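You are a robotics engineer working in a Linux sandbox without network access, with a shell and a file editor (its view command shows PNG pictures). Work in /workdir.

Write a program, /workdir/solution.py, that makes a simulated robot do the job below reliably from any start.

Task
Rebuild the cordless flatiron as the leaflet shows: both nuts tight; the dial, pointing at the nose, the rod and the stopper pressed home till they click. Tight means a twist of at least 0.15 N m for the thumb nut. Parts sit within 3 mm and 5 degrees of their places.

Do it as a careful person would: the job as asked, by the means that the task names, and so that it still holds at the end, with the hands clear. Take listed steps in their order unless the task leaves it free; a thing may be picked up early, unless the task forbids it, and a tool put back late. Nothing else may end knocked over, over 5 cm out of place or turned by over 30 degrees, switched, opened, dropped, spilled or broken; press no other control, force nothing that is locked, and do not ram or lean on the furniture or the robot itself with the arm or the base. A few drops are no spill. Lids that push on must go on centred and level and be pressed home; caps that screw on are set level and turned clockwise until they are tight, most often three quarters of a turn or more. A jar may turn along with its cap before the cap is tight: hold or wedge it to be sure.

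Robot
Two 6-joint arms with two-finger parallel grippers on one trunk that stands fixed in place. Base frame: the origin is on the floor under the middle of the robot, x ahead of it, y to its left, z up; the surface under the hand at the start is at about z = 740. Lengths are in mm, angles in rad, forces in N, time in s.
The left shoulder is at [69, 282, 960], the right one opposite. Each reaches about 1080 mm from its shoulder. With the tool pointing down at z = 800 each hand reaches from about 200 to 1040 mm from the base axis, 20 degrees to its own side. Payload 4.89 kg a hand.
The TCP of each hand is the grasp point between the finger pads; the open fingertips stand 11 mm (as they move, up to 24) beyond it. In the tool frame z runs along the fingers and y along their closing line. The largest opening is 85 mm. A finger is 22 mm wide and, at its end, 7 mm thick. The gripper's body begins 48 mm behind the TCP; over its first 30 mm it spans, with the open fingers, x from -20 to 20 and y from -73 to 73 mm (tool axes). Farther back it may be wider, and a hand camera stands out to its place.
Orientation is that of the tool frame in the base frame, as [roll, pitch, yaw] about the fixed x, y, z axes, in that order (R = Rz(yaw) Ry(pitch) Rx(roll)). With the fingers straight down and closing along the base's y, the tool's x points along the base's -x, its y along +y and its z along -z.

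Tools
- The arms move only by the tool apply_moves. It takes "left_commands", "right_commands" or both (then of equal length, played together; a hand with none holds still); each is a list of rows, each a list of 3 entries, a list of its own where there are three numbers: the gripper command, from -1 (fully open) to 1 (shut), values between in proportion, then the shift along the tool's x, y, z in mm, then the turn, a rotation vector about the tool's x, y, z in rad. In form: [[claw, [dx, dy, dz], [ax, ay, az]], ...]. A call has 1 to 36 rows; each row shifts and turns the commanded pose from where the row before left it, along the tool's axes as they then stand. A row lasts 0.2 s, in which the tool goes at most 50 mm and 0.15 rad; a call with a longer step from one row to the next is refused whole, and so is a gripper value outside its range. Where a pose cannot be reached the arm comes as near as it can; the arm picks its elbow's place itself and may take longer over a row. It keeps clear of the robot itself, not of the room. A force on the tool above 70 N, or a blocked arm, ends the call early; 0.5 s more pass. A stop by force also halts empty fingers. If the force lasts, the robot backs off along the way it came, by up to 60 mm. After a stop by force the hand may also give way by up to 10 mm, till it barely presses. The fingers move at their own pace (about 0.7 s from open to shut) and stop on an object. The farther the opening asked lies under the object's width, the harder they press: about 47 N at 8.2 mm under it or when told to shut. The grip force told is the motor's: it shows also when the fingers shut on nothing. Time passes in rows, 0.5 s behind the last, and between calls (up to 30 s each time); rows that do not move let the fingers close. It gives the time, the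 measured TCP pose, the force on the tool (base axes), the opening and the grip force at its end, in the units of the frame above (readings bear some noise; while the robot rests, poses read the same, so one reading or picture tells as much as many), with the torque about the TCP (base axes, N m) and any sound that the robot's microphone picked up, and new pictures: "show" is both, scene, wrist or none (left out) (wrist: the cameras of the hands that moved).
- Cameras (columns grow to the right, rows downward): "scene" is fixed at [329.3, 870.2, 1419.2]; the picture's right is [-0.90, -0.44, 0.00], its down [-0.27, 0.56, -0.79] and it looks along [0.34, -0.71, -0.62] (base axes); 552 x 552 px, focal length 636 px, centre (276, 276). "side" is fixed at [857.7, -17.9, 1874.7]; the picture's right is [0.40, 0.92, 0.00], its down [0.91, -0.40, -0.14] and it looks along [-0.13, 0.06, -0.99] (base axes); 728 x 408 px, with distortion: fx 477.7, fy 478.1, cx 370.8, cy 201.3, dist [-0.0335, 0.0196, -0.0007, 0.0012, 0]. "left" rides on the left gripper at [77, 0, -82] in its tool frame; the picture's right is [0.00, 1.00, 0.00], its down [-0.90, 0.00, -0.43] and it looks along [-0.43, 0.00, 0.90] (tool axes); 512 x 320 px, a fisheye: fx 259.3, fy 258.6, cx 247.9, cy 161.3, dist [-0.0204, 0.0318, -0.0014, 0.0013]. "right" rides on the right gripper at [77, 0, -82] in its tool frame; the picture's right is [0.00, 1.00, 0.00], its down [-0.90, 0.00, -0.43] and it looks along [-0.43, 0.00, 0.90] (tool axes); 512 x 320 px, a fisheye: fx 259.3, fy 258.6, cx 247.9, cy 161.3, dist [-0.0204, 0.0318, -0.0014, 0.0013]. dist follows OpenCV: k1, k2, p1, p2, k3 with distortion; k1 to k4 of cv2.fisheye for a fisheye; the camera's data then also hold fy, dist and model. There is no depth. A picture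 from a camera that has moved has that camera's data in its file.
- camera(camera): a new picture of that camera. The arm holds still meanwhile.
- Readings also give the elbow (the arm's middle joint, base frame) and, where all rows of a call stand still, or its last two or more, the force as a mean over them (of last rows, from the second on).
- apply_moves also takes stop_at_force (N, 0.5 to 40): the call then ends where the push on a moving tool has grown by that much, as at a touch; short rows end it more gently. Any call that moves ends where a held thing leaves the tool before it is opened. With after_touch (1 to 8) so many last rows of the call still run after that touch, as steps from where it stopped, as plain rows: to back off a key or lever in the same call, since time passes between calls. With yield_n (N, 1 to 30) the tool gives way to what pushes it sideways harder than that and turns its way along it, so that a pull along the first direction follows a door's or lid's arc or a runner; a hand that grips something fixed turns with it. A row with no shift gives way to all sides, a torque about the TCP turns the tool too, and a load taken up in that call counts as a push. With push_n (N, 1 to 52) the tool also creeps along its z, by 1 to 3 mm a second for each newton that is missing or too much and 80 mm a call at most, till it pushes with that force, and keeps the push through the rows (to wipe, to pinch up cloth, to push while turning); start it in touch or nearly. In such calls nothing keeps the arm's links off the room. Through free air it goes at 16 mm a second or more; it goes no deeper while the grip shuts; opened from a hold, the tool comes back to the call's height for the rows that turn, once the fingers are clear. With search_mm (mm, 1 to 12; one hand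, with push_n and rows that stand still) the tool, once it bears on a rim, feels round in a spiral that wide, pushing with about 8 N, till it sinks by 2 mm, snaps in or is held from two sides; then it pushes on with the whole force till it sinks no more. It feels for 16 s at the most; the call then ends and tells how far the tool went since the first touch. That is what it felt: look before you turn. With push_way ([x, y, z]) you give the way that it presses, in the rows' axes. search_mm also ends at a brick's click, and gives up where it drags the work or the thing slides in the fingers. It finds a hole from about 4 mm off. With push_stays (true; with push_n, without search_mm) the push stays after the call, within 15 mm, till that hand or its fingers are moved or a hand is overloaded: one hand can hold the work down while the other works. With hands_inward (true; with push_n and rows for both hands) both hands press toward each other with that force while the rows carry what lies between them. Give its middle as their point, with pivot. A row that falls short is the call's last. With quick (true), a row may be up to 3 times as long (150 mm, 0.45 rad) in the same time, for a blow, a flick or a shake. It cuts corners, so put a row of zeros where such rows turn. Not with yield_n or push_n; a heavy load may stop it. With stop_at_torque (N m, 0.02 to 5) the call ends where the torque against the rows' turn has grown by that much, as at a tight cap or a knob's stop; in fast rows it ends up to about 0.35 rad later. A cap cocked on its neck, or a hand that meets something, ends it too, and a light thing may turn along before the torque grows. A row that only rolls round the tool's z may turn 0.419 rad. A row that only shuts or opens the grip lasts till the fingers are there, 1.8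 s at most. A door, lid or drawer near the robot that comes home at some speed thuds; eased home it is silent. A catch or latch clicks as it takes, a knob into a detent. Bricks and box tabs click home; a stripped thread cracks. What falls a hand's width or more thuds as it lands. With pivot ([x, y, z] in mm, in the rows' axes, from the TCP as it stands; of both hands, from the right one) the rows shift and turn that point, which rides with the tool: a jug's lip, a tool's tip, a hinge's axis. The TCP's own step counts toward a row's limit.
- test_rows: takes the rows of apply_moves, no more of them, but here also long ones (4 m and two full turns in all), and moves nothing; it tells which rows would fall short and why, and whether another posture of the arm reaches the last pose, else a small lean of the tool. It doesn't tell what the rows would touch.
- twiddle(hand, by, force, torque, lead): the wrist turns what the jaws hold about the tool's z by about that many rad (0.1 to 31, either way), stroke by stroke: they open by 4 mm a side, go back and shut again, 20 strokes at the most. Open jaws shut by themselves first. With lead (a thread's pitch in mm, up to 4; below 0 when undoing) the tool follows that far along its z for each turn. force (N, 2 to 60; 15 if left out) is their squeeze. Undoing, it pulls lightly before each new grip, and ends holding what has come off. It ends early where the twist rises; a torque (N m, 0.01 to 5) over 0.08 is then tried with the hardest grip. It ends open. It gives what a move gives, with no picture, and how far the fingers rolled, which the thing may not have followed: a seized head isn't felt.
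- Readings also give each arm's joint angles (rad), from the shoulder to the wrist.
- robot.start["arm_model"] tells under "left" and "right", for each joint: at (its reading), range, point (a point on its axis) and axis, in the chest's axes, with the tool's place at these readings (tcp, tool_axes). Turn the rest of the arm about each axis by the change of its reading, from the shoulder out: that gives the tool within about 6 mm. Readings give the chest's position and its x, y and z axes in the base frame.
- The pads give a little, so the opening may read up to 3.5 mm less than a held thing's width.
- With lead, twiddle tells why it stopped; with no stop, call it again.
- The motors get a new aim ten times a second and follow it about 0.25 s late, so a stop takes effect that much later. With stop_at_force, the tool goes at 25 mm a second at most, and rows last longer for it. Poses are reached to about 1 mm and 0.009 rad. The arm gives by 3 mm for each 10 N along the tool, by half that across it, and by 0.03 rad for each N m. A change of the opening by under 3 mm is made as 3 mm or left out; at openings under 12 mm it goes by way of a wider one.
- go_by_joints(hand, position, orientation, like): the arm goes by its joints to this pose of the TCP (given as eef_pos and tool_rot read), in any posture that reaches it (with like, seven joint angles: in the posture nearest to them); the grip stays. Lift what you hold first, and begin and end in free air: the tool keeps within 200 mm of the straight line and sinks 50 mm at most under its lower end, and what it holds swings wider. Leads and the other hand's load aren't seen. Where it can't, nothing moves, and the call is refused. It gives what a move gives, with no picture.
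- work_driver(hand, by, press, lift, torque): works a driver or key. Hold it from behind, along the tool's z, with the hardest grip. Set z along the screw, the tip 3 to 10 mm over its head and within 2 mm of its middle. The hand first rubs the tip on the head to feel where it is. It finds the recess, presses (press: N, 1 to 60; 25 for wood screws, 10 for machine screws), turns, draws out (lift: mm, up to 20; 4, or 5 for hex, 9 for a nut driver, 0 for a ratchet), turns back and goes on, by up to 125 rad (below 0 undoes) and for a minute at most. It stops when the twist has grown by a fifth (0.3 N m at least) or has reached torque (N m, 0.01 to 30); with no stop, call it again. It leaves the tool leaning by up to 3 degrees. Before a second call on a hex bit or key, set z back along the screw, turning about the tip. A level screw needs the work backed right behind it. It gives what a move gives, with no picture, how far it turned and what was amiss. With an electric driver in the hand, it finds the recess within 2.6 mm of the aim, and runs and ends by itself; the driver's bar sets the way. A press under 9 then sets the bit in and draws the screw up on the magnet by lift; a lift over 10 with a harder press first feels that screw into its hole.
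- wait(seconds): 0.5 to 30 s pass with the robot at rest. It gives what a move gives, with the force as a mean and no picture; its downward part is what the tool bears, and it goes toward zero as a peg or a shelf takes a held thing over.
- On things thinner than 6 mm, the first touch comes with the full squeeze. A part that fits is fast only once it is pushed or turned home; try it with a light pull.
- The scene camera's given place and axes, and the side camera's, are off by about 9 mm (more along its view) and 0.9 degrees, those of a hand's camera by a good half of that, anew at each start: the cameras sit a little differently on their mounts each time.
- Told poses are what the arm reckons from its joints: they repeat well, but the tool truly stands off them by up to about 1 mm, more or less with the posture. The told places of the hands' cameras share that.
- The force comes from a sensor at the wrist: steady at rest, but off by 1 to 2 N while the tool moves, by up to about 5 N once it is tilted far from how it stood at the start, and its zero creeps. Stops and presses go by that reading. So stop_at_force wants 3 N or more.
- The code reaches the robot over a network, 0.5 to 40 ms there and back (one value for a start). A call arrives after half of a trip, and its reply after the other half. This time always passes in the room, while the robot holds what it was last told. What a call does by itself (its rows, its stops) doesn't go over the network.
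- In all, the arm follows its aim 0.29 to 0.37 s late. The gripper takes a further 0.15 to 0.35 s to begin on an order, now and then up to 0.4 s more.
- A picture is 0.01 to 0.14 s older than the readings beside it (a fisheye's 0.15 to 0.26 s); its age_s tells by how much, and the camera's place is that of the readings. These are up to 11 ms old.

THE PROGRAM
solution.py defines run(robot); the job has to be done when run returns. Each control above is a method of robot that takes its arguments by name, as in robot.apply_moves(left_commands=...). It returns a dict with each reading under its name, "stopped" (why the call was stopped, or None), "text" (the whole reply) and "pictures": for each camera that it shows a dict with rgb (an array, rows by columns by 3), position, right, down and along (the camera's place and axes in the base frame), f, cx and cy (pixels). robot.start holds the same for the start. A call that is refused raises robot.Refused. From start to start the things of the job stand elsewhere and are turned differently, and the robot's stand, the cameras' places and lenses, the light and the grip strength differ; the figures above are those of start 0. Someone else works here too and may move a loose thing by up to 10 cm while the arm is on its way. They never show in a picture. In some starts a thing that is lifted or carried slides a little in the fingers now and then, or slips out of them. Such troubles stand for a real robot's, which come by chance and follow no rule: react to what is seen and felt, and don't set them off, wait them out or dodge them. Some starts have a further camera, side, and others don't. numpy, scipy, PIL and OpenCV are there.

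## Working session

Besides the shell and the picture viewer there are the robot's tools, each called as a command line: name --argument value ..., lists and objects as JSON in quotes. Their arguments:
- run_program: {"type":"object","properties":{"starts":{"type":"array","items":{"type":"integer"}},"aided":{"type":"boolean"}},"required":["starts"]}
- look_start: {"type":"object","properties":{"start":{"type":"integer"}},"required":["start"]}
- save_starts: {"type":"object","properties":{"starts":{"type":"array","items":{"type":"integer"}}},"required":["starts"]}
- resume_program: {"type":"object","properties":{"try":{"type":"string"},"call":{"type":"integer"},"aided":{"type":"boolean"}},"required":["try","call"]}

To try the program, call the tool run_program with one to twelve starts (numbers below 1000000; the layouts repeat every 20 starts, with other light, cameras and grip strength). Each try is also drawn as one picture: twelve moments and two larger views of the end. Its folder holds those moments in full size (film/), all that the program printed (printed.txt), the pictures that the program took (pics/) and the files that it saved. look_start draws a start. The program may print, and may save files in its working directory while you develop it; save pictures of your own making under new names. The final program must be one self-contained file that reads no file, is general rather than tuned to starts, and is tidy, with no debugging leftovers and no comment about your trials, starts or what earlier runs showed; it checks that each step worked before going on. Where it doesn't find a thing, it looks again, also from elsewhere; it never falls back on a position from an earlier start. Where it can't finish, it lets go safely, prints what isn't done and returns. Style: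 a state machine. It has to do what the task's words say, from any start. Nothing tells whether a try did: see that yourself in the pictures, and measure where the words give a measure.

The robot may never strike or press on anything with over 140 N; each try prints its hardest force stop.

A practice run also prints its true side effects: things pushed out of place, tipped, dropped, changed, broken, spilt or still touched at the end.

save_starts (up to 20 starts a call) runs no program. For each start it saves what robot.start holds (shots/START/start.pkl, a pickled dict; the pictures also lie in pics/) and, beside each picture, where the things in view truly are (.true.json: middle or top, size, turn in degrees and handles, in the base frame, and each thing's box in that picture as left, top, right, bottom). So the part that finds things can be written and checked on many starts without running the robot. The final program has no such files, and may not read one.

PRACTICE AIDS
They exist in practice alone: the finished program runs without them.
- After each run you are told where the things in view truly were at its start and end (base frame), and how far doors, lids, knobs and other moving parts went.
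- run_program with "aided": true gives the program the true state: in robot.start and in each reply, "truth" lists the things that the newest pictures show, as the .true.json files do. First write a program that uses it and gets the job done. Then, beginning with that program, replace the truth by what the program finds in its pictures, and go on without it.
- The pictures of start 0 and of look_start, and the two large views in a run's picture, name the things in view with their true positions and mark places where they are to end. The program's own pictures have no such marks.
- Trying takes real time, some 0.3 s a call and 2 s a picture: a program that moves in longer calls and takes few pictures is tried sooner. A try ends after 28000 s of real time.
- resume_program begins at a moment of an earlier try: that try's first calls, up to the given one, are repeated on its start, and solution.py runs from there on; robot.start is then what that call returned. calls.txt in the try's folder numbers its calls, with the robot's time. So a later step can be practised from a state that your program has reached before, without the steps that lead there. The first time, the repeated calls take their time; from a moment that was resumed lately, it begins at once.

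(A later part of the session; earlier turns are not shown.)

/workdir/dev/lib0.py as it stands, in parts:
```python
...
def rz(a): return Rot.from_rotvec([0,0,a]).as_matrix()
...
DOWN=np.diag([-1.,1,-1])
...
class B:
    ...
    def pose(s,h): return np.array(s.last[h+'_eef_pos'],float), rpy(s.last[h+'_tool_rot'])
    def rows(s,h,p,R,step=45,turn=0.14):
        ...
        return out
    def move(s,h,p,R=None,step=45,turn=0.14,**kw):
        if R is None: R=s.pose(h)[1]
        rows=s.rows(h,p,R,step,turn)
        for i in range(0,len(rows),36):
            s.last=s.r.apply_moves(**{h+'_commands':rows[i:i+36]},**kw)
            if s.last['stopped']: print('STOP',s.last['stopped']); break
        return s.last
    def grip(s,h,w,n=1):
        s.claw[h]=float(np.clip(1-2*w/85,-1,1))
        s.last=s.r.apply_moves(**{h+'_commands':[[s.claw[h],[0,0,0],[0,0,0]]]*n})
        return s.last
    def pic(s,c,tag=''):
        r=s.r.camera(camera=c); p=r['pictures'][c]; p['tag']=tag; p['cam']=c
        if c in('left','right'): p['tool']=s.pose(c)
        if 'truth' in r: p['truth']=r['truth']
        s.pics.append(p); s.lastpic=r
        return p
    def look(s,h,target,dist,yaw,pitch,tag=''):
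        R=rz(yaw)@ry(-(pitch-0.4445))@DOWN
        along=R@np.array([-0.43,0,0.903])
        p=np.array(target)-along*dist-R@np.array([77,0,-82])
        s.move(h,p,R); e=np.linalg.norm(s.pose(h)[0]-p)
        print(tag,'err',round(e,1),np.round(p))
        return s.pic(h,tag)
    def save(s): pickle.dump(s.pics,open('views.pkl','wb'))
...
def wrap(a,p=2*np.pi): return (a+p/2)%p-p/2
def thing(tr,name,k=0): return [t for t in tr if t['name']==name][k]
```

```bash
cd /workdir; head -40 runs/003_start12/printed.txt; cat > dev/mont.py <<'E'
import pickle,sys,re,numpy as np
from PIL import Image,ImageDraw
P=pickle.load(open(sys.argv[1],'rb')); pat=sys.argv[2]
sel=[(i,p) for i,p in enumerate(P) if re.search(pat,p['tag'])]
n=int(sys.argv[3]) if len(sys.argv)>3 else 4
W=Image.new('RGB',(512*n,320*((len(sel)+n-1)//n)))
for k,(i,p) in enumerate(sel):
    im=Image.fromarray(p['rgb']); ImageDraw.Draw(im).text((40,5),f"{i} {p['tag']}",fill=(255,0,0))
    W.paste(im,((k%n)*512,(k//n)*320))
W.save('/workdir/m.png')
E
python3 dev/mont.py runs/003_start12/views.pkl 'skirt|tank|heel'
```

```text
STOP stopped in row 11 (right hand): the force on the tool changed by as much as was asked; the commanded pose now lies on the row's line, as far along as the tool got
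touch 85 85.2 [419.2, -199.1, 750.9] [0.1, 0.3, 0.8] 11.014202253363628
STOP stopped in row 10 (right hand): the force on the tool changed by as much as was asked; the commanded pose now lies on the row's line, as far along as the tool got
touch 52 52.4 [420.5, -199.6, 760.5] [-0.5, 0.4, 0.5] 20.721504074253176
STOP stopped in row 10 (right hand): the force on the tool changed by as much as was asked; the commanded pose now lies on the row's line, as far along as the tool got
touch 24 24.4 [420.2, -199.2, 763.9] [-0.4, -0.3, 0.5] 24.131427428342803
STOP stopped in row 11 (right hand): the force on the tool changed by as much as was asked; the commanded pose now lies on the row's line, as far along as the tool got
touch 0 0.0 [420.1, -200.3, 764.0] [-0.4, -0.9, 0.0] 24.236352085016733
time: 26.3
left_eef_pos: [470.2, 330.0, 1050.3]
left_tool_rot: [3.142, 0.0, 3.141]
left_force: [0.4, -0.1, 0.1]
left_wrist_torque: [0.01, 0.06, 0.0]
left_width: 85.2
left_finger_force: 0.1
left_joint angles: [-0.108, -0.201, 0.0, 1.988, 1.787, 1.571, -0.108]
left_elbow: [-24.0, 404.0, 1376.1]
right_eef_pos: [420.1, -200.3, 764.0]
right_tool_rot: [3.14, -0.003, 3.14]
right_force: [-0.4, -0.9, 0.0]
right_wrist_torque: [0.13, -0.06, 0.03]
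right_width: 0.0
right_finger_force: 29.5
right_joint angles: [0.223, 0.328, 0.0, 2.384, 2.709, 1.567, 0.223]
right_elbow: [192.1, -383.0, 1362.2]
right joints allow a turn about the tool's z of: [2.793, -3.142]
chest position: [0.0, -0.1, 960.1]
chest axes: [[1.0, 0.0, 0.0], [0.0, 1.0, 0.0], [0.0, 0.0, 1.0]]
stopped in row 11 (right hand): the force on the tool changed by as much as was asked; the commanded pose now lies on the row's line, as far along as the tool got
iron skirt table err 1.3 [639. 244. 823.]
iron skirt table err 0.5 [641. 263. 826.]
iron skirt table err 0.4 [639. 282. 823.]
iron skirt width 50.4 4.3 [-4.4, 3.7, 12.9]
weight [0.1, 0.3, -0.2]
STOP stopped in row 1 (left hand): the force on the tool changed by as much as was asked; the commanded pose now lies on the row's line, as far along as the tool got
empty [-0.3, -0.5, -0.5]
water tank table err 0.8 [565. 354. 851.]
water tank table err 0.5 [567. 373. 854.]
water tank table err 1.0 [565. 392. 851.]
water tank width 52.0 38.7 [-0.1, 0.1, 0.5]
```

View /workdir/m.png

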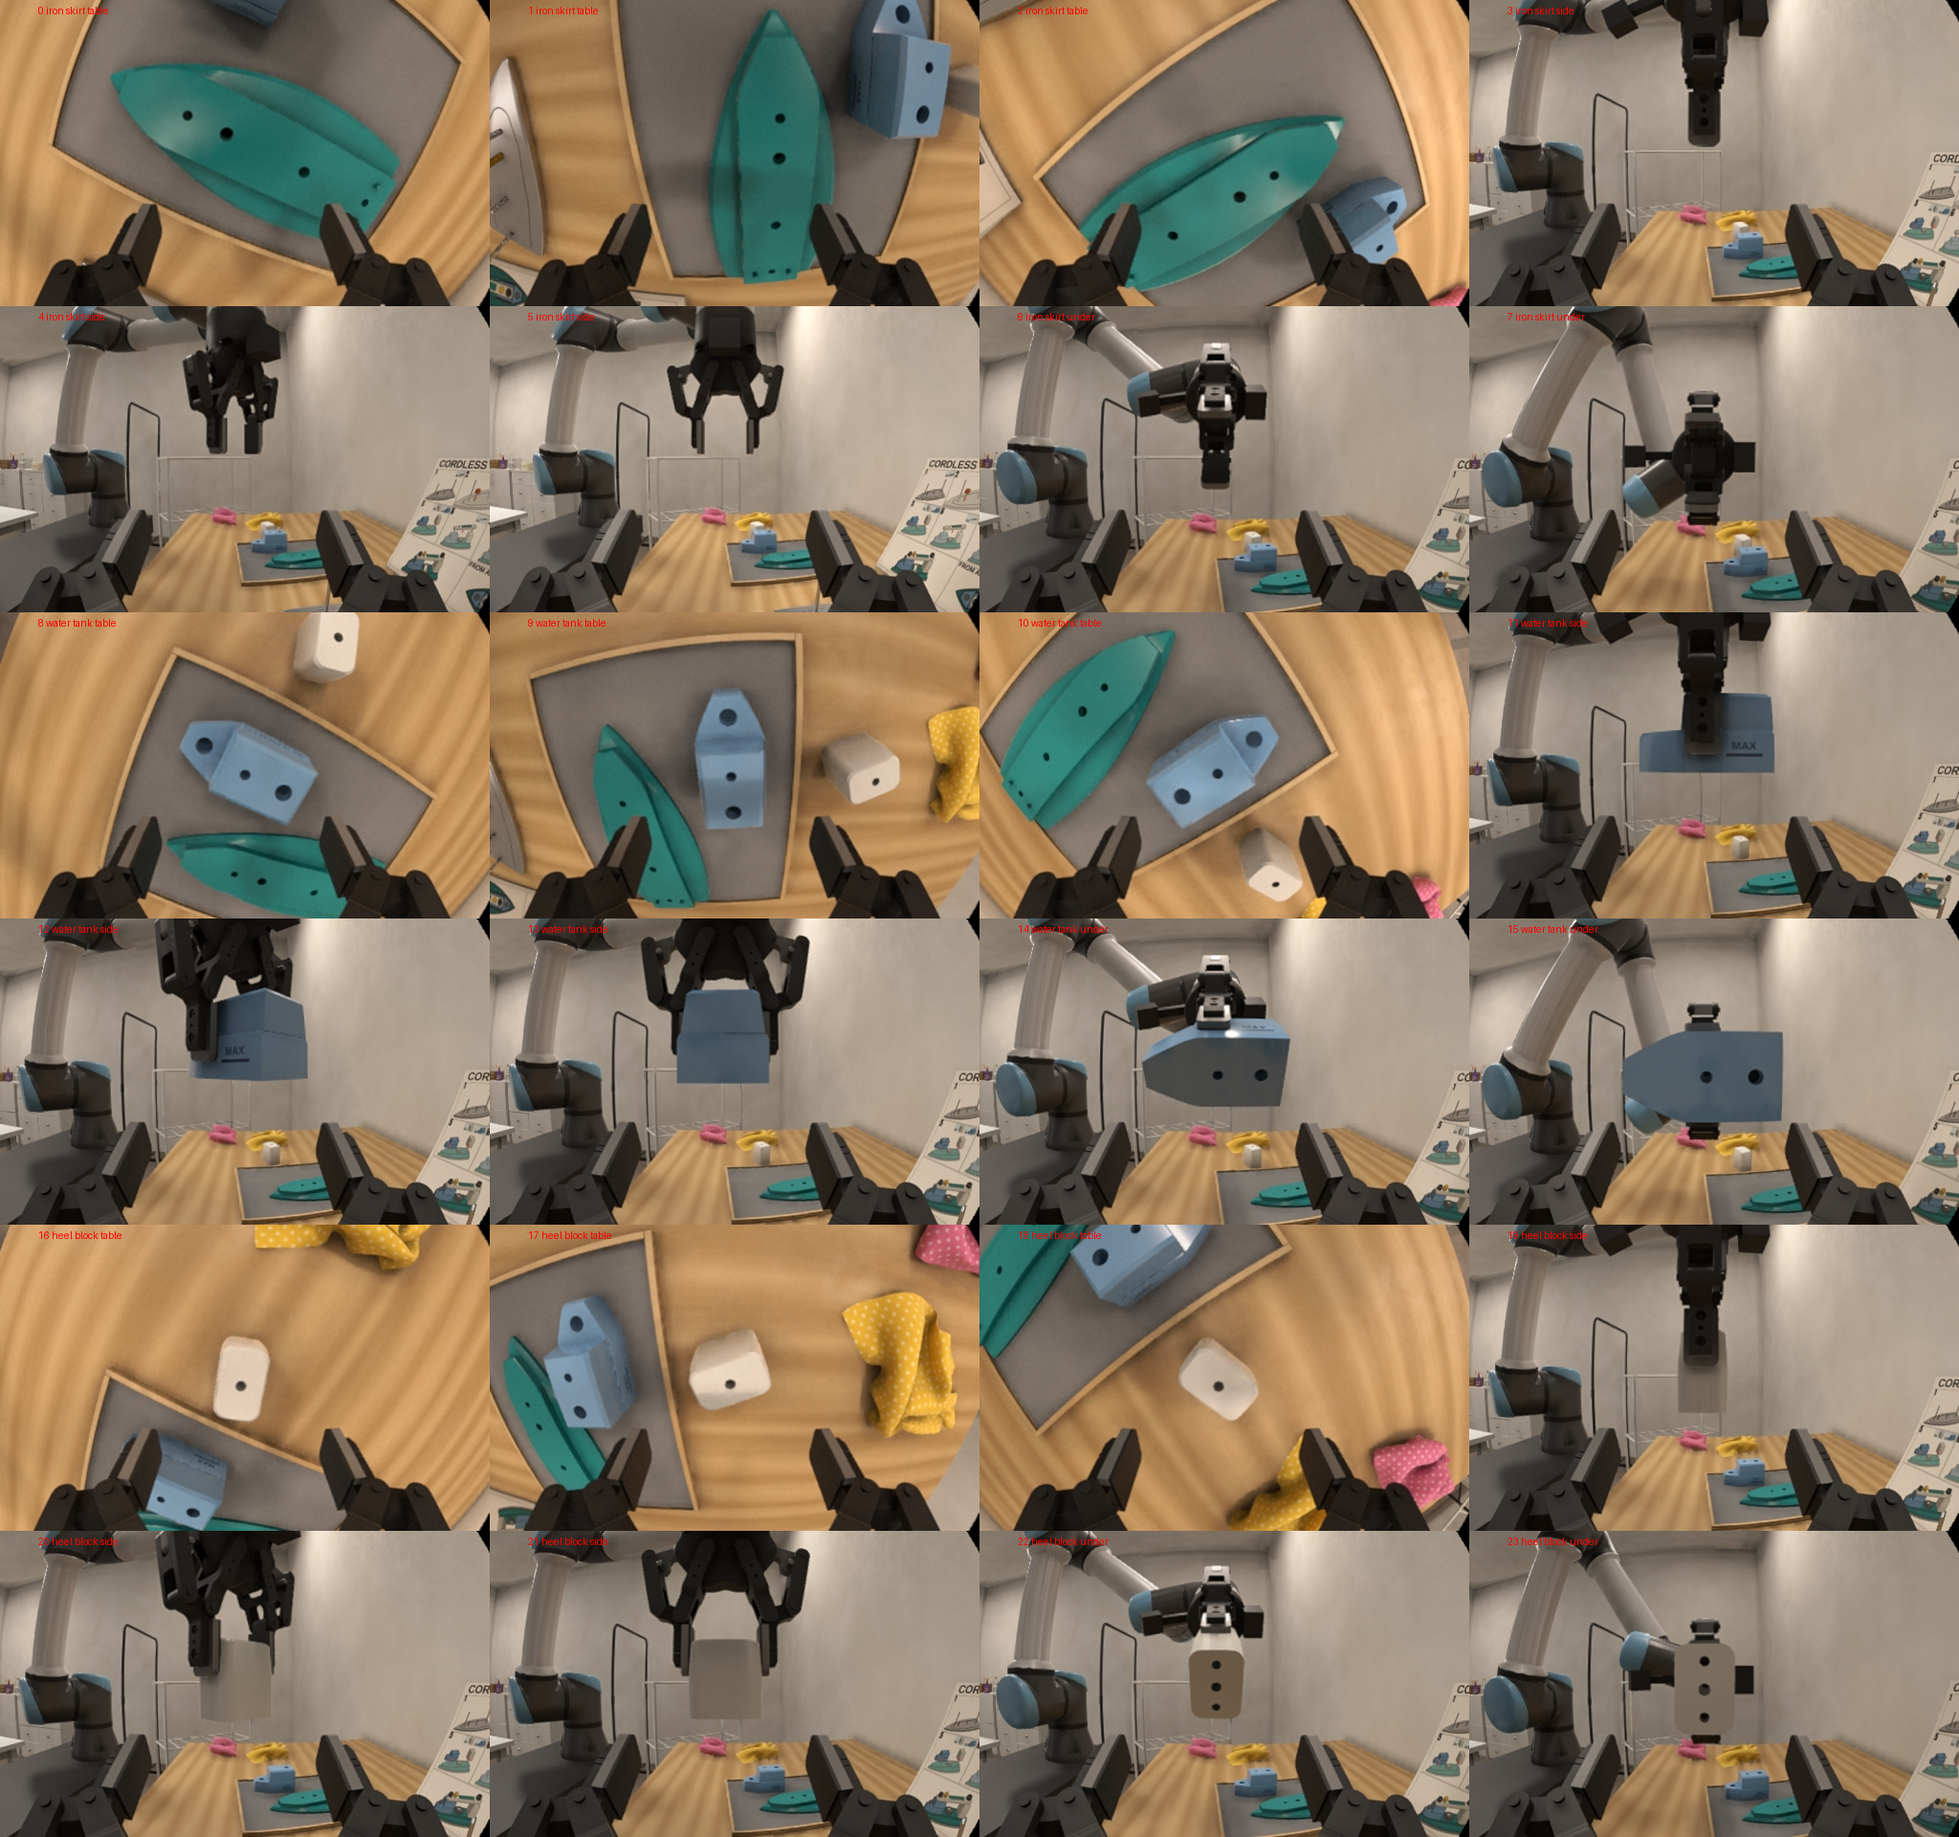

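```bash
cd /workdir && cat > dev/mont2.py <<'E'
import pickle,sys,re,numpy as np
from PIL import Image,ImageDraw
P=pickle.load(open(sys.argv[1],'rb')); pat=sys.argv[2]
sel=[(i,p) for i,p in enumerate(P) if re.search(pat,p['tag'])]
n=8; S=250; r=int(sys.argv[3])
W=Image.new('RGB',(S*n,S*((len(sel)+n-1)//n)))
for k,(i,p) in enumerate(sel):
    rr=r if 'handle' not in p['tag'] else 160
    im=Image.fromarray(p['rgb']).crop((245-rr,160-rr,245+rr,160+rr)).resize((S,S),Image.BICUBIC)
    im=Image.fromarray((255*(np.array(im)/255.)**0.7).astype(np.uint8))
    ImageDraw.Draw(im).text((4,5),f"{i} {p['tag']}",fill=(255,0,0))
    W.paste(im,((k%n)*S,(k//n)*S))
W.save('/workdir/m.png')
E
python3 dev/mont2.py runs/003_start12/views.pkl 'handle|dial|nut|gasket|rod|stopper' 60
```

```text
(no output)
```

View /workdir/m.png

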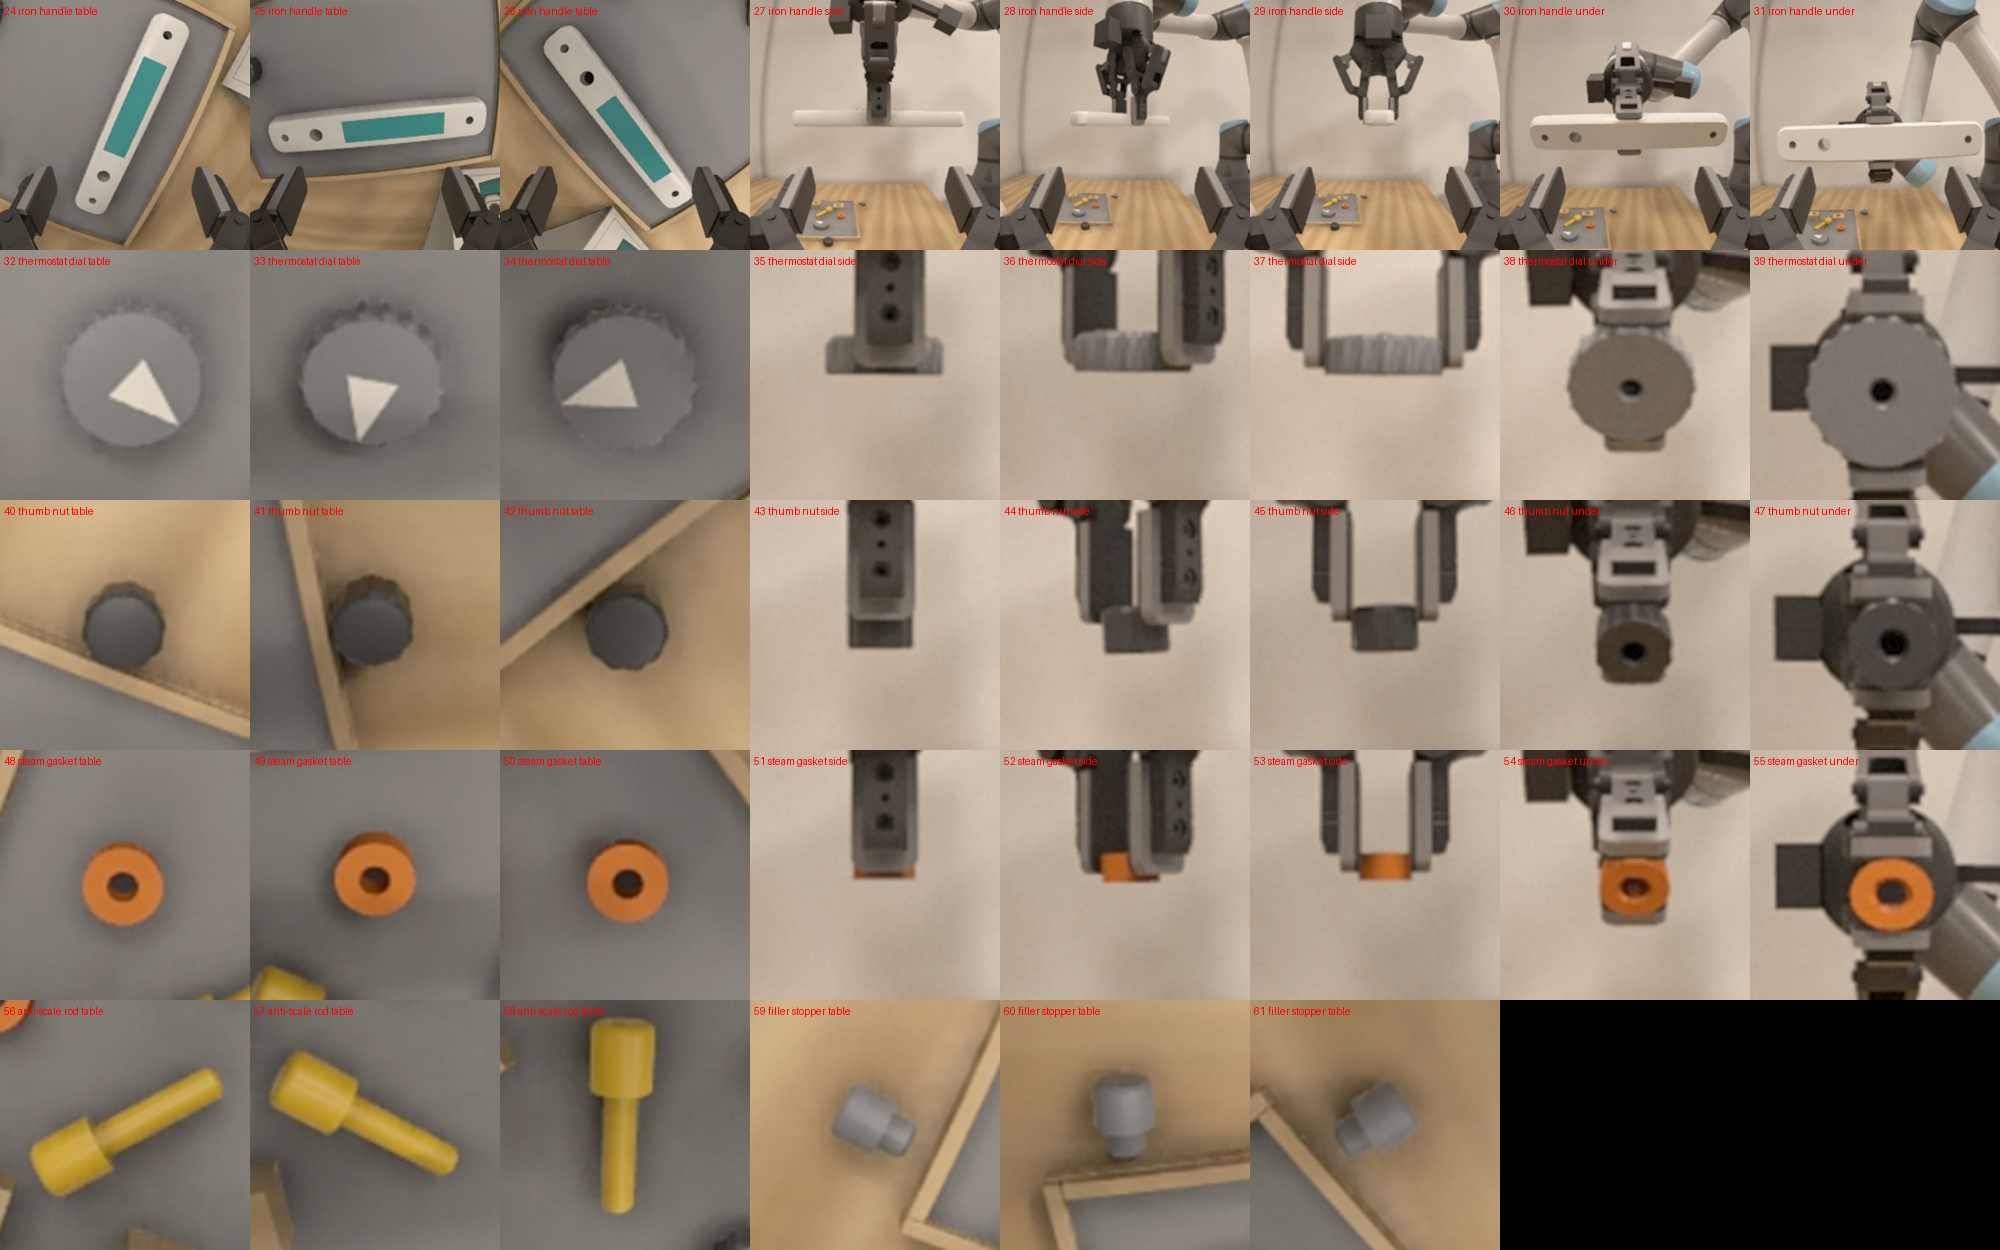

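```bash
cd /workdir/dev && sed -n '1,12p;30,40p' ../runs/003_start12/calls.txt | cut -c1-200; python3 - <<'E'
import re
s=open('lib0.py').read()
s=s.replace("def move(s,h,p,R=None,step=45,turn=0.14,**kw):","def move(s,h,p,R=None,step=48,turn=0.145,hold=0,**kw):")
s=s.replace("rows=s.rows(h,p,R,step,turn)\n","rows=s.rows(h,p,R,step,turn)+[[s.claw[h],[0,0,0],[0,0,0]]]*hold\n")
s=s.replace("s.move(h,p,R); e=","s.move(h,p,R,hold=3); e=")
s=s.replace("        print(tag,'err',round(e,1),np.round(p))\n","        if e>3: print(tag,'err',round(e,1),np.round(p))\n")
open('lib0.py','w').write(s)
E
cat > e3.py <<'E'
def run(robot):
    t0=time.time()
    np.set_printoptions(precision=2,suppress=True)
    b=B(robot); tr=robot.start['truth']
    b.move('left',[450,400,1050],DOWN)
    def orbit(h,name,c,views):
        for yw,pt,d in views: b.look(h,c,d,yw*D,pt*D,name)
    h='right'
    c=np.array(thing(tr,'soleplate')['centre']); 
    orbit(h,'sole',[c[0],c[1],760],[(0,25,280),(60,40,320),(90,0,240),(150,0,240),(90,-35,230),(0,0,240),(-90,0,240),(-90,-45,230),(-90,25,280)])
    c=np.array(thing(tr,'iron handle')['centre']); 
    b.move(h,[c[0]-100,c[1],950],DOWN)
    orbit(h,'handle',[c[0],c[1],762],[(-100,15,170),(-50,45,220),(0,10,160),(0,45,220),(50,45,220),(100,15,170)])
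    c=np.array(thing(tr,'fittings tray')['centre']); 
    orbit(h,'ftray',[c[0],c[1],750],[(90,20,290),(0,20,290),(-90,20,290)])
    T=np.array([520,-200,860.]); 
    def err(): 
        p,R=b.pose(h); return np.r_[p-T,1000*Rot.from_matrix(R@DOWN.T).as_rotvec()]
    b.move(h,T,DOWN); print('arrive',b.last['time'],err())
    for i in range(3):
        b.last=robot.apply_moves(right_commands=[[-1,[0,0,0],[0,0,0]]]); print('still',b.last['time'],err())
    for i in range(4):
        b.move(h,T,DOWN); print('corr',b.last['time'],err())
    for d in (0.3,0.3,0.3,-0.3,-0.3,-0.3,5,-5):
        b.last=robot.apply_moves(right_commands=[[-1,[d,0,0],[0,0,0]]]); print('dx',d,err())
    for d in (3,3,3,3,10,10):
        b.last=robot.apply_moves(right_commands=[[-1,[0,0,d],[0,0,0]]]); print('dz',d,err())
    b.move(h,[450,-400,1050],DOWN)
    h='left'
    c=np.array(thing(tr,'iron skirt')['centre']); 
    orbit(h,'skirt',[c[0],c[1],770],[(-100,10,220),(-90,40,260),(-50,45,270),(0,10,190),(0,45,250),(50,45,280),(100,15,210),(90,-50,220),(90,0,230),(160,0,200),(170,-60,220),(160,0,260)])
    c=np.array(thing(tr,'housing tray')['centre']); 
    orbit(h,'htray',[c[0],c[1],750],[(90,20,320),(0,20,320)])
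    b.save()
    t=thing(tr,'soleplate'); c=np.array(t['centre']); yaw=t['yaw']*D
    p=c+rz(yaw)@np.array([-45,0,0]); R=rz(wrap(yaw+np.pi/2,np.pi))@DOWN
    b.move(h,[p[0],p[1],950],R); b.grip(h,40); b.move(h,[p[0],p[1],885],R); b.move(h,[p[0],p[1],835],R,stop_at_force=5)
    b.pic(h,'pre'); f0=robot.wait(seconds=0.6)
    r=b.grip(h,0); print('stud',r['left_width'],r['left_finger_force'],r['left_force'])
    b.move(h,[p[0],p[1],860],R,step=10); f=robot.wait(seconds=0.6); print('weight',f0['left_force'],f['left_force'],f0['left_wrist_torque'],f['left_wrist_torque'])
    print(thing(b.pic(h,'held')['truth'],'soleplate'))
    R=rz(-np.sign(wrap(yaw+np.pi/2,np.pi))*0.7)@R
    b.move(h,[p[0]-120,p[1],860],R,step=20,turn=0.08); b.move(h,[p[0]-120,p[1],834],R,step=5); b.grip(h,40); b.move(h,[p[0]-120,p[1],950],R)
    b.pic(h,'after'); b.save(); print('real',time.time()-t0)
E
cat lib0.py e3.py > ../solution.py
```

```text
1 1.7 s apply_moves
2 3.3 s apply_moves
3 4.1 s apply_moves
4 6.4 s apply_moves
5 9.2 s apply_moves
6 10.2 s apply_moves
7 11.6 s apply_moves
8 12.4 s apply_moves
9 14.9 s apply_moves
10 15.9 s apply_moves
11 17.3 s apply_moves
12 18.2 s apply_moves
30 44.3 s camera
31 46.6 s apply_moves
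32 46.6 s camera
33 48.8 s apply_moves
34 50.1 s apply_moves
35 53.5 s apply_moves
36 55.1 s apply_moves
37 56.8 s apply_moves
38 58.3 s wait
39 60.5 s apply_moves
40 61.7 s apply_moves
```

run_program --starts '[6,17]' --aided true

```text
start 6: the program ran to its end; ended at 130 s after 104 calls; force stops 0; side effects: none; picture: runs/004_start6/film.png
truly, at the start (base frame, mm): soleplate middle [651.0, 66.0, 795.0], turned -16.0 degrees; steam gasket middle [652.0, -281.0, 751.0], turned -12.0 degrees; iron skirt middle [721.0, 312.0, 759.0], turned 8.0 degrees; water tank middle [639.0, 416.0, 773.0], turned 8.0 degrees; heel block middle [688.0, 531.0, 767.0], turned 160.0 degrees; iron handle middle [837.0, -228.0, 754.0], turned -76.0 degrees; thermostat dial middle [710.0, -260.0, 752.0], turned 73.0 degrees; thumb nut middle [759.0, -180.0, 754.0], turned -76.0 degrees; thumb nut middle [774.0, -243.0, 754.0], turned -76.0 degrees; anti-scale rod middle [706.0, -389.0, 756.0], turned -79.0 degrees; filler stopper middle [642.0, -384.0, 755.0], turned 1.0 degrees; fittings tray middle [740.0, -252.0, 753.0], turned -76.0 degrees; housing tray middle [713.0, 361.0, 745.0], turned -82.0 degrees
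truly, at the end (base frame, mm): soleplate middle [515.0, 39.0, 795.0], turned -55.0 degrees; steam gasket middle [652.0, -281.0, 751.0], turned -12.0 degrees; iron skirt middle [721.0, 312.0, 759.0], turned 8.0 degrees; water tank middle [639.0, 416.0, 773.0], turned 8.0 degrees; heel block middle [685.0, 532.0, 767.0], turned 161.0 degrees; iron handle middle [837.0, -228.0, 754.0], turned -76.0 degrees; thermostat dial middle [710.0, -260.0, 752.0], turned 73.0 degrees; thumb nut middle [759.0, -180.0, 754.0], turned -76.0 degrees; thumb nut middle [774.0, -243.0, 754.0], turned -76.0 degrees; anti-scale rod middle [706.0, -389.0, 756.0], turned -79.0 degrees; filler stopper middle [642.0, -384.0, 755.0], turned 1.0 degrees; housing tray middle [713.0, 361.0, 745.0], turned -82.0 degrees; fittings tray middle [740.0, -252.0, 753.0], turned -76.0 degrees
sole err 33.0 [651. 165. 841.]
sole err 90.1 [685.  66. 893.]
sole err 47.1 [651.  32. 893.]
sole err 133.6 [651. -45. 823.]
sole err 61.9 [651. 108. 931.]
handle err 373.9 [ 834. -245.  832.]
handle err 303.1 [ 801. -185.  866.]
handle err 376.0 [ 862. -228.  820.]
handle err 331.3 [ 781. -228.  866.]
arrive 46.2 [-0.1  -0.5  -0.1   5.59 -2.   -0.4 ]
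still 47.1 [ 0.   -0.4  -0.1   5.59 -0.   -1.59]
still 48.0 [ 0.   -0.5  -0.1   5.59 -0.   -1.59]
still 48.9 [ 0.   -0.5  -0.1   5.59 -0.   -1.59]
corr 49.8 [ 0.   -0.4  -0.1  -3.58 -4.01  5.59]
corr 50.8 [ 0.2   0.4  -0.1  -0.4   5.   -3.59]
corr 51.7 [ 0.1   0.4   0.   -3.58 -4.01  5.59]
corr 52.6 [ 0.   -0.8  -0.2   4.58 -7.01 -3.58]
dx 0.3 [-0.1  -0.8  -0.2   4.58 -7.01 -3.58]
dx 0.3 [-0.9  -0.4  -0.1   4.58 -7.01 -3.58]
dx 0.3 [-0.9  -0.4  -0.1   4.58 -7.01 -3.58]
dx -0.3 [-0.9  -0.4  -0.1   4.58 -7.01 -3.58]
dx -0.3 [-0.9  -0.4  -0.1   4.58 -7.01 -3.58]
dx -0.3 [-0.1  -0.9  -0.1   4.58 -5.01 -3.58]
dx 5 [-5.6  -0.3  -0.2   5.58 -7.01 -3.57]
dx -5 [-0.2  -0.6   0.1   5.58 -5.01 -3.58]
dz 3 [-0.1  -0.7  -3.1   5.58 -5.01 -3.58]
dz 3 [-0.1  -0.6  -6.1   5.58 -5.01 -3.58]
dz 3 [-0.4  -0.7  -9.3   4.58 -7.01 -3.58]
dz 3 [  0.1   -0.5  -12.2    4.58  -5.01  -3.58]
dz 10 [  0.    -0.5  -22.4    5.58  -7.01  -3.57]
dz 10 [  0.1   -0.6  -31.9    5.58  -5.01  -3.58]
STOP stopped in row 8 (left hand): the arm was blocked (forearm on something outside); the commanded pose is now the measured one
skirt err 40.6 [608. 332. 797.]
stud 5.9 41.4 [-1.5, 0.8, 0.0]
weight [0.3, 0.4, 0.1] [0.9, -0.2, -5.6] [-0.05, 0.02, 0.0] [0.13, 0.47, -0.02]
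{'name': 'soleplate', 'centre': [655.0, 66.0, 820.0], 'size': [240.0, 108.0, 110.0], 'yaw': -16.0, 'tilt': 1, 'foot_top_z': [762.0, 877.0]}
real 107.09489178657532

start 17: the program ran to its end; ended at 122 s after 104 calls; force stops 0; side effects: none; picture: runs/004_start17/film.png
truly, at the start (base frame, mm): soleplate middle [645.0, 42.0, 795.0], turned 133.0 degrees; steam gasket middle [566.0, -232.0, 751.0], turned -83.0 degrees; iron skirt middle [714.0, 311.0, 759.0], turned 12.0 degrees; water tank middle [625.0, 410.0, 773.0], turned 12.0 degrees; heel block middle [572.0, 493.0, 767.0], turned -132.0 degrees; iron handle middle [774.0, -276.0, 754.0], turned -83.0 degrees; thermostat dial middle [637.0, -228.0, 752.0], turned -83.0 degrees; thumb nut middle [596.0, -293.0, 754.0], turned 34.0 degrees; thumb nut middle [628.0, -317.0, 754.0], turned -136.0 degrees; anti-scale rod middle [705.0, -347.0, 754.0], turned -38.0 degrees; filler stopper middle [588.0, -322.0, 755.0], turned 88.0 degrees; fittings tray middle [675.0, -288.0, 753.0], turned -83.0 degrees; housing tray middle [703.0, 360.0, 745.0], turned -78.0 degrees
truly, at the end (base frame, mm): soleplate middle [552.0, 57.0, 795.0], turned 93.0 degrees; steam gasket middle [566.0, -232.0, 751.0], turned -83.0 degrees; iron skirt middle [715.0, 341.0, 759.0], turned 12.0 degrees; water tank middle [625.0, 410.0, 773.0], turned 12.0 degrees; heel block middle [572.0, 493.0, 767.0], turned -132.0 degrees; iron handle middle [774.0, -276.0, 754.0], turned -83.0 degrees; thermostat dial middle [637.0, -228.0, 752.0], turned -83.0 degrees; thumb nut middle [596.0, -293.0, 754.0], turned 34.0 degrees; thumb nut middle [628.0, -317.0, 754.0], turned -136.0 degrees; anti-scale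 rod middle [705.0, -347.0, 754.0], turned -38.0 degrees; filler stopper middle [588.0, -322.0, 755.0], turned 88.0 degrees; fittings tray middle [675.0, -288.0, 753.0], turned -83.0 degrees; leaflet middle [926.0, 49.0, 873.0], turned -90.0 degrees; housing tray middle [703.0, 360.0, 745.0], turned -78.0 degrees
sole err 25.5 [645. 141. 841.]
sole err 94.8 [679.  42. 893.]
sole err 49.3 [645.   8. 893.]
sole err 134.9 [645. -69. 823.]
sole err 61.6 [645.  84. 931.]
handle err 372.5 [ 771. -293.  832.]
handle err 302.5 [ 738. -233.  866.]
handle err 369.3 [ 799. -276.  820.]
handle err 338.2 [ 718. -276.  866.]
arrive 43.7 [ 0.1  0.8 -0.7 -1.6 -5.  -1.6]
still 44.5 [ 0.1  0.8 -0.7 -1.6 -3.  -5.6]
still 45.4 [ 0.1  0.8 -0.7 -1.6 -3.  -5.6]
still 46.1 [ 0.1  0.8 -0.7 -1.6 -3.  -5.6]
corr 47.0 [-0.3  -0.4   0.2  -1.58 -3.    5.59]
corr 47.8 [-0.3  -0.4   0.2   8.6   3.98 -5.61]
corr 48.6 [ 0.2   0.8   0.2  -1.59 -3.    3.59]
corr 49.4 [-0.1  -0.4  -0.7  -1.59 -3.    3.59]
dx 0.3 [-0.2  -0.3  -0.7  -1.59 -3.    3.59]
dx 0.3 [-0.1  -0.3  -0.7  -1.59 -3.    3.59]
dx 0.3 [-0.2  -0.3  -0.7  -1.59 -3.    3.59]
dx -0.3 [-0.1  -0.3  -0.7  -1.59 -3.    3.59]
dx -0.3 [-0.2  -0.3  -0.7  -1.59 -3.    3.59]
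dx -0.3 [-0.2  -0.3  -0.7  -1.59 -3.    3.59]
dx 5 [-4.4  -0.6  -0.8  -1.59 -3.    3.59]
dx -5 [ 0.1  -0.2  -0.7  -1.59 -3.    3.59]
dz 3 [ 0.1  -0.2  -2.9  -1.59 -3.    3.59]
dz 3 [ 0.1  -0.3  -6.2  -1.59 -3.    3.59]
dz 3 [ 0.   -0.1  -9.4  -1.59 -3.    3.59]
dz 3 [  0.1   -0.1  -12.5   -1.59  -3.     3.59]
dz 10 [  0.5   -0.2  -22.2   -1.59  -3.     3.59]
dz 10 [  0.6    0.   -32.2   -1.59  -3.     3.59]
STOP stopped in row 8 (left hand): the arm was blocked (forearm on something outside); the commanded pose is now the measured one
skirt err 40.9 [601. 331. 797.]
stud 5.9 42.8 [1.5, -0.1, 1.2]
weight [0.6, 0.4, 0.0] [0.4, 0.0, -6.0] [-0.06, 0.07, 0.02] [-0.28, -0.2, 0.0]
{'name': 'soleplate', 'centre': [643.0, 44.0, 819.0], 'size': [240.0, 108.0, 110.0], 'yaw': 132.0, 'tilt': 1, 'foot_top_z': [762.0, 876.0]}
real 102.54451251029968
```

View /workdir/runs/004_start6/film.png

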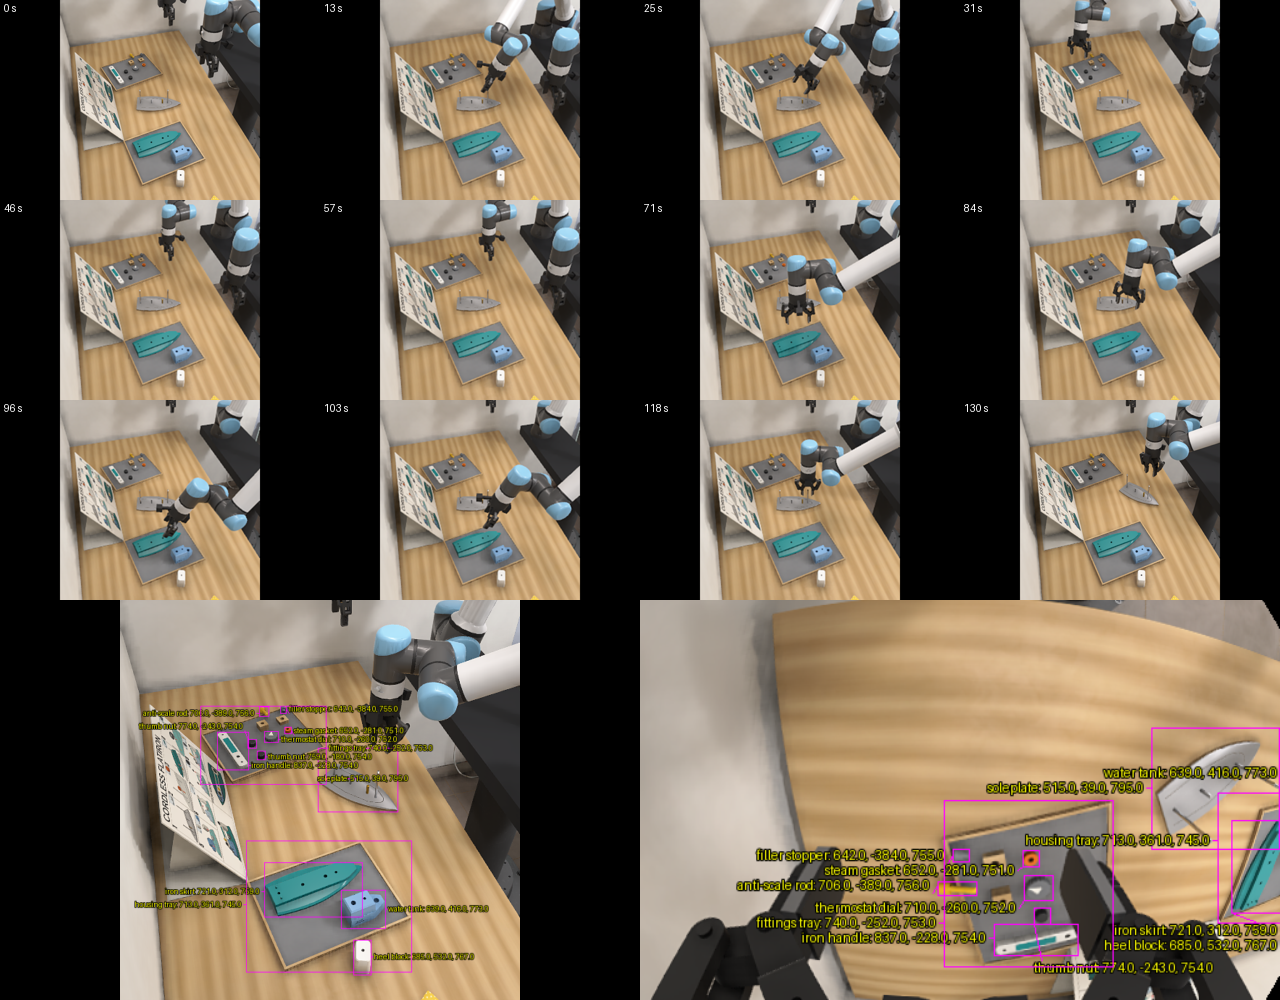

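```bash
cd /workdir && python3 -c "
import pickle,numpy as np
from scipy.spatial.transform import Rotation as Rot
np.set_printoptions(precision=1,suppress=True)
P=pickle.load(open('runs/004_start6/views.pkl','rb'))
DOWN=np.diag([-1.,1,-1])
for i,p in enumerate(P):
    t,R=p['tool']; C=np.c_[p['right'],p['down'],p['along']]
    print(i,p['tag'],t,Rot.from_matrix(R@DOWN).as_euler('ZYX',degrees=True),R.T@(p['position']-t),Rot.from_matrix(R.T@C).as_rotvec()*1000)
"
```

```text
0 sole [608.3  66.4 930.6] [0.  0.3 0.1] [ 76.9  -0.3 -81.8] [-347.2 -349.2 1543.3]
1 sole [596.4 -30.2 945.8] [ 60.  -14.2  -0.1] [ 77.2   0.1 -82.3] [-348.1 -347.6 1543.1]
2 sole [651.  100.4 893.2] [90.  25.1  0.3] [ 77.5   0.1 -81.5] [-349.  -349.5 1541.5]
3 sole [621.2  83.3 893.4] [150.3  25.7  -0.1] [ 77.1   0.6 -81.9] [-350.7 -348.6 1543.4]
4 sole [641.6 137.8 857.9] [114.4  48.9   6.4] [ 77.4   0.1 -81.4] [-349.4 -348.1 1541.5]
5 sole [641.3 136.3 857.6] [113.   49.2   5.8] [ 77.8   0.4 -81.4] [-348.6 -348.  1542.1]
6 sole [645.5  76.2 878.4] [-150.1   32.2   13.2] [ 77.2   0.4 -82.1] [-348.  -349.1 1541.7]
7 sole [645.6  76.1 878.5] [-150.3   32.6   12.8] [ 76.9   0.6 -81.8] [-348.4 -350.2 1542. ]
8 sole [644.9  76.  878.6] [-150.6   32.3   12.4] [ 77.    0.2 -82. ] [-348.4 -350.3 1540.7]
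9 handle [645.7  75.  878.5] [-150.3   31.9   12.7] [ 76.9   0.2 -82. ] [-350.6 -349.  1542.4]
10 handle [645.1  74.  878.6] [-150.3   31.9   12.7] [ 77.1   0.2 -82. ] [-350.1 -348.6 1542.2]
11 handle [645.2  73.9 878.7] [-150.6   31.5   12.3] [ 76.9   0.2 -81.9] [-348.9 -348.9 1541.6]
12 handle [645.4  73.9 877.6] [-150.6   31.5   12.3] [ 77.    0.3 -82.1] [-348.5 -348.6 1541.5]
13 handle [ 801.3 -270.7  868.6] [ 50.  -19.5  -0.2] [ 76.8  -0.3 -81.8] [-349.6 -348.  1541.5]
14 handle [ 834.3 -210.8  831.2] [99.9 10.5  0.1] [ 77.4   0.2 -81.5] [-348.5 -348.8 1542.6]
15 ftray [ 740.  -283.1  933.5] [90.3  5.5 -0.1] [ 77.2   0.5 -82.2] [-347.9 -348.1 1543.2]
16 ftray [ 710.1 -252.2  934.1] [-0.2  5.4 -0.2] [ 77.    0.2 -81.7] [-348.  -348.1 1542. ]
17 ftray [ 740.3 -221.2  933.3] [-90.1   5.6  -0.3] [ 76.4  -0.4 -81.8] [-348.5 -349.1 1541.8]
18 skirt [718.7 298.3 887. ] [-100.    15.6    0.2] [ 76.8  -0.7 -81.6] [-348.4 -349.5 1541.5]
19 skirt [721.4 384.2 909.6] [-89.9 -14.5  -0.2] [ 77.   -0.7 -81.2] [-349.  -349.7 1542.9]
20 skirt [662.5 381.6 909.6] [-49.9 -19.7   0.1] [ 77.2  -0.1 -81.4] [-349.  -349.9 1542.8]
21 skirt [739.1 311.5 857.4] [-0.1 15.8  0. ] [ 77.1  -0.  -81.1] [-347.8 -348.5 1541.9]
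22 skirt [644.6 312.4 895.3] [ -0.1 -19.6   0. ] [ 77.3  -0.1 -81.4] [-348.  -349.6 1541.4]
23 skirt [657.7 236.8 916. ] [ 50.1 -19.4  -0.2] [ 77.2   0.4 -81.5] [-348.8 -348.8 1542.1]
24 skirt [720.2 318.1 878.3] [99.8 10.6 -0. ] [ 76.7   0.5 -81.5] [-349.9 -347.9 1541.4]
25 skirt [720.8 420.6 816.9] [90.5 74.8  0.4] [ 76.9   0.6 -81.4] [-348.3 -349.8 1541.9]
26 skirt [720.7 346.7 893.3] [89.9 25.8  0. ] [ 76.9   0.7 -81.4] [-348.5 -349.6 1541.5]
27 skirt [689.2 323.7 861.7] [160.3  25.5  -0.1] [ 76.7   0.1 -82. ] [-349.1 -347.8 1542.7]
28 skirt [628.9 330.  831.4] [165.5  70.4  -2.4] [ 76.8   0.1 -81.6] [-350.1 -350.  1542.1]
29 skirt [688.9 324.5 924.1] [160.   25.3  -0.2] [ 76.1   0.1 -81.6] [-348.9 -349.7 1541.4]
30 htray [713.  320.1 962.3] [89.9  5.7 -0.1] [ 76.9   0.6 -80.9] [-348.9 -347.9 1543. ]
31 htray [672.4 360.5 961.1] [-0.   5.3  0.2] [ 77.5   0.1 -81.3] [-347.9 -348.8 1541.9]
32 pre [607.   78.4 835. ] [73.9 -0.3 -0.2] [ 76.9   0.3 -81.2] [-348.4 -348.  1541.3]
33 held [609.1  79.  860.1] [73.9  0.1  0.3] [ 76.9   0.7 -81.4] [-348.4 -348.7 1542.7]
34 after [487.2  78.5 949.8] [33.7 -0.2  0.1] [ 77.3   0.2 -81.5] [-348.5 -348.2 1541.2]
```

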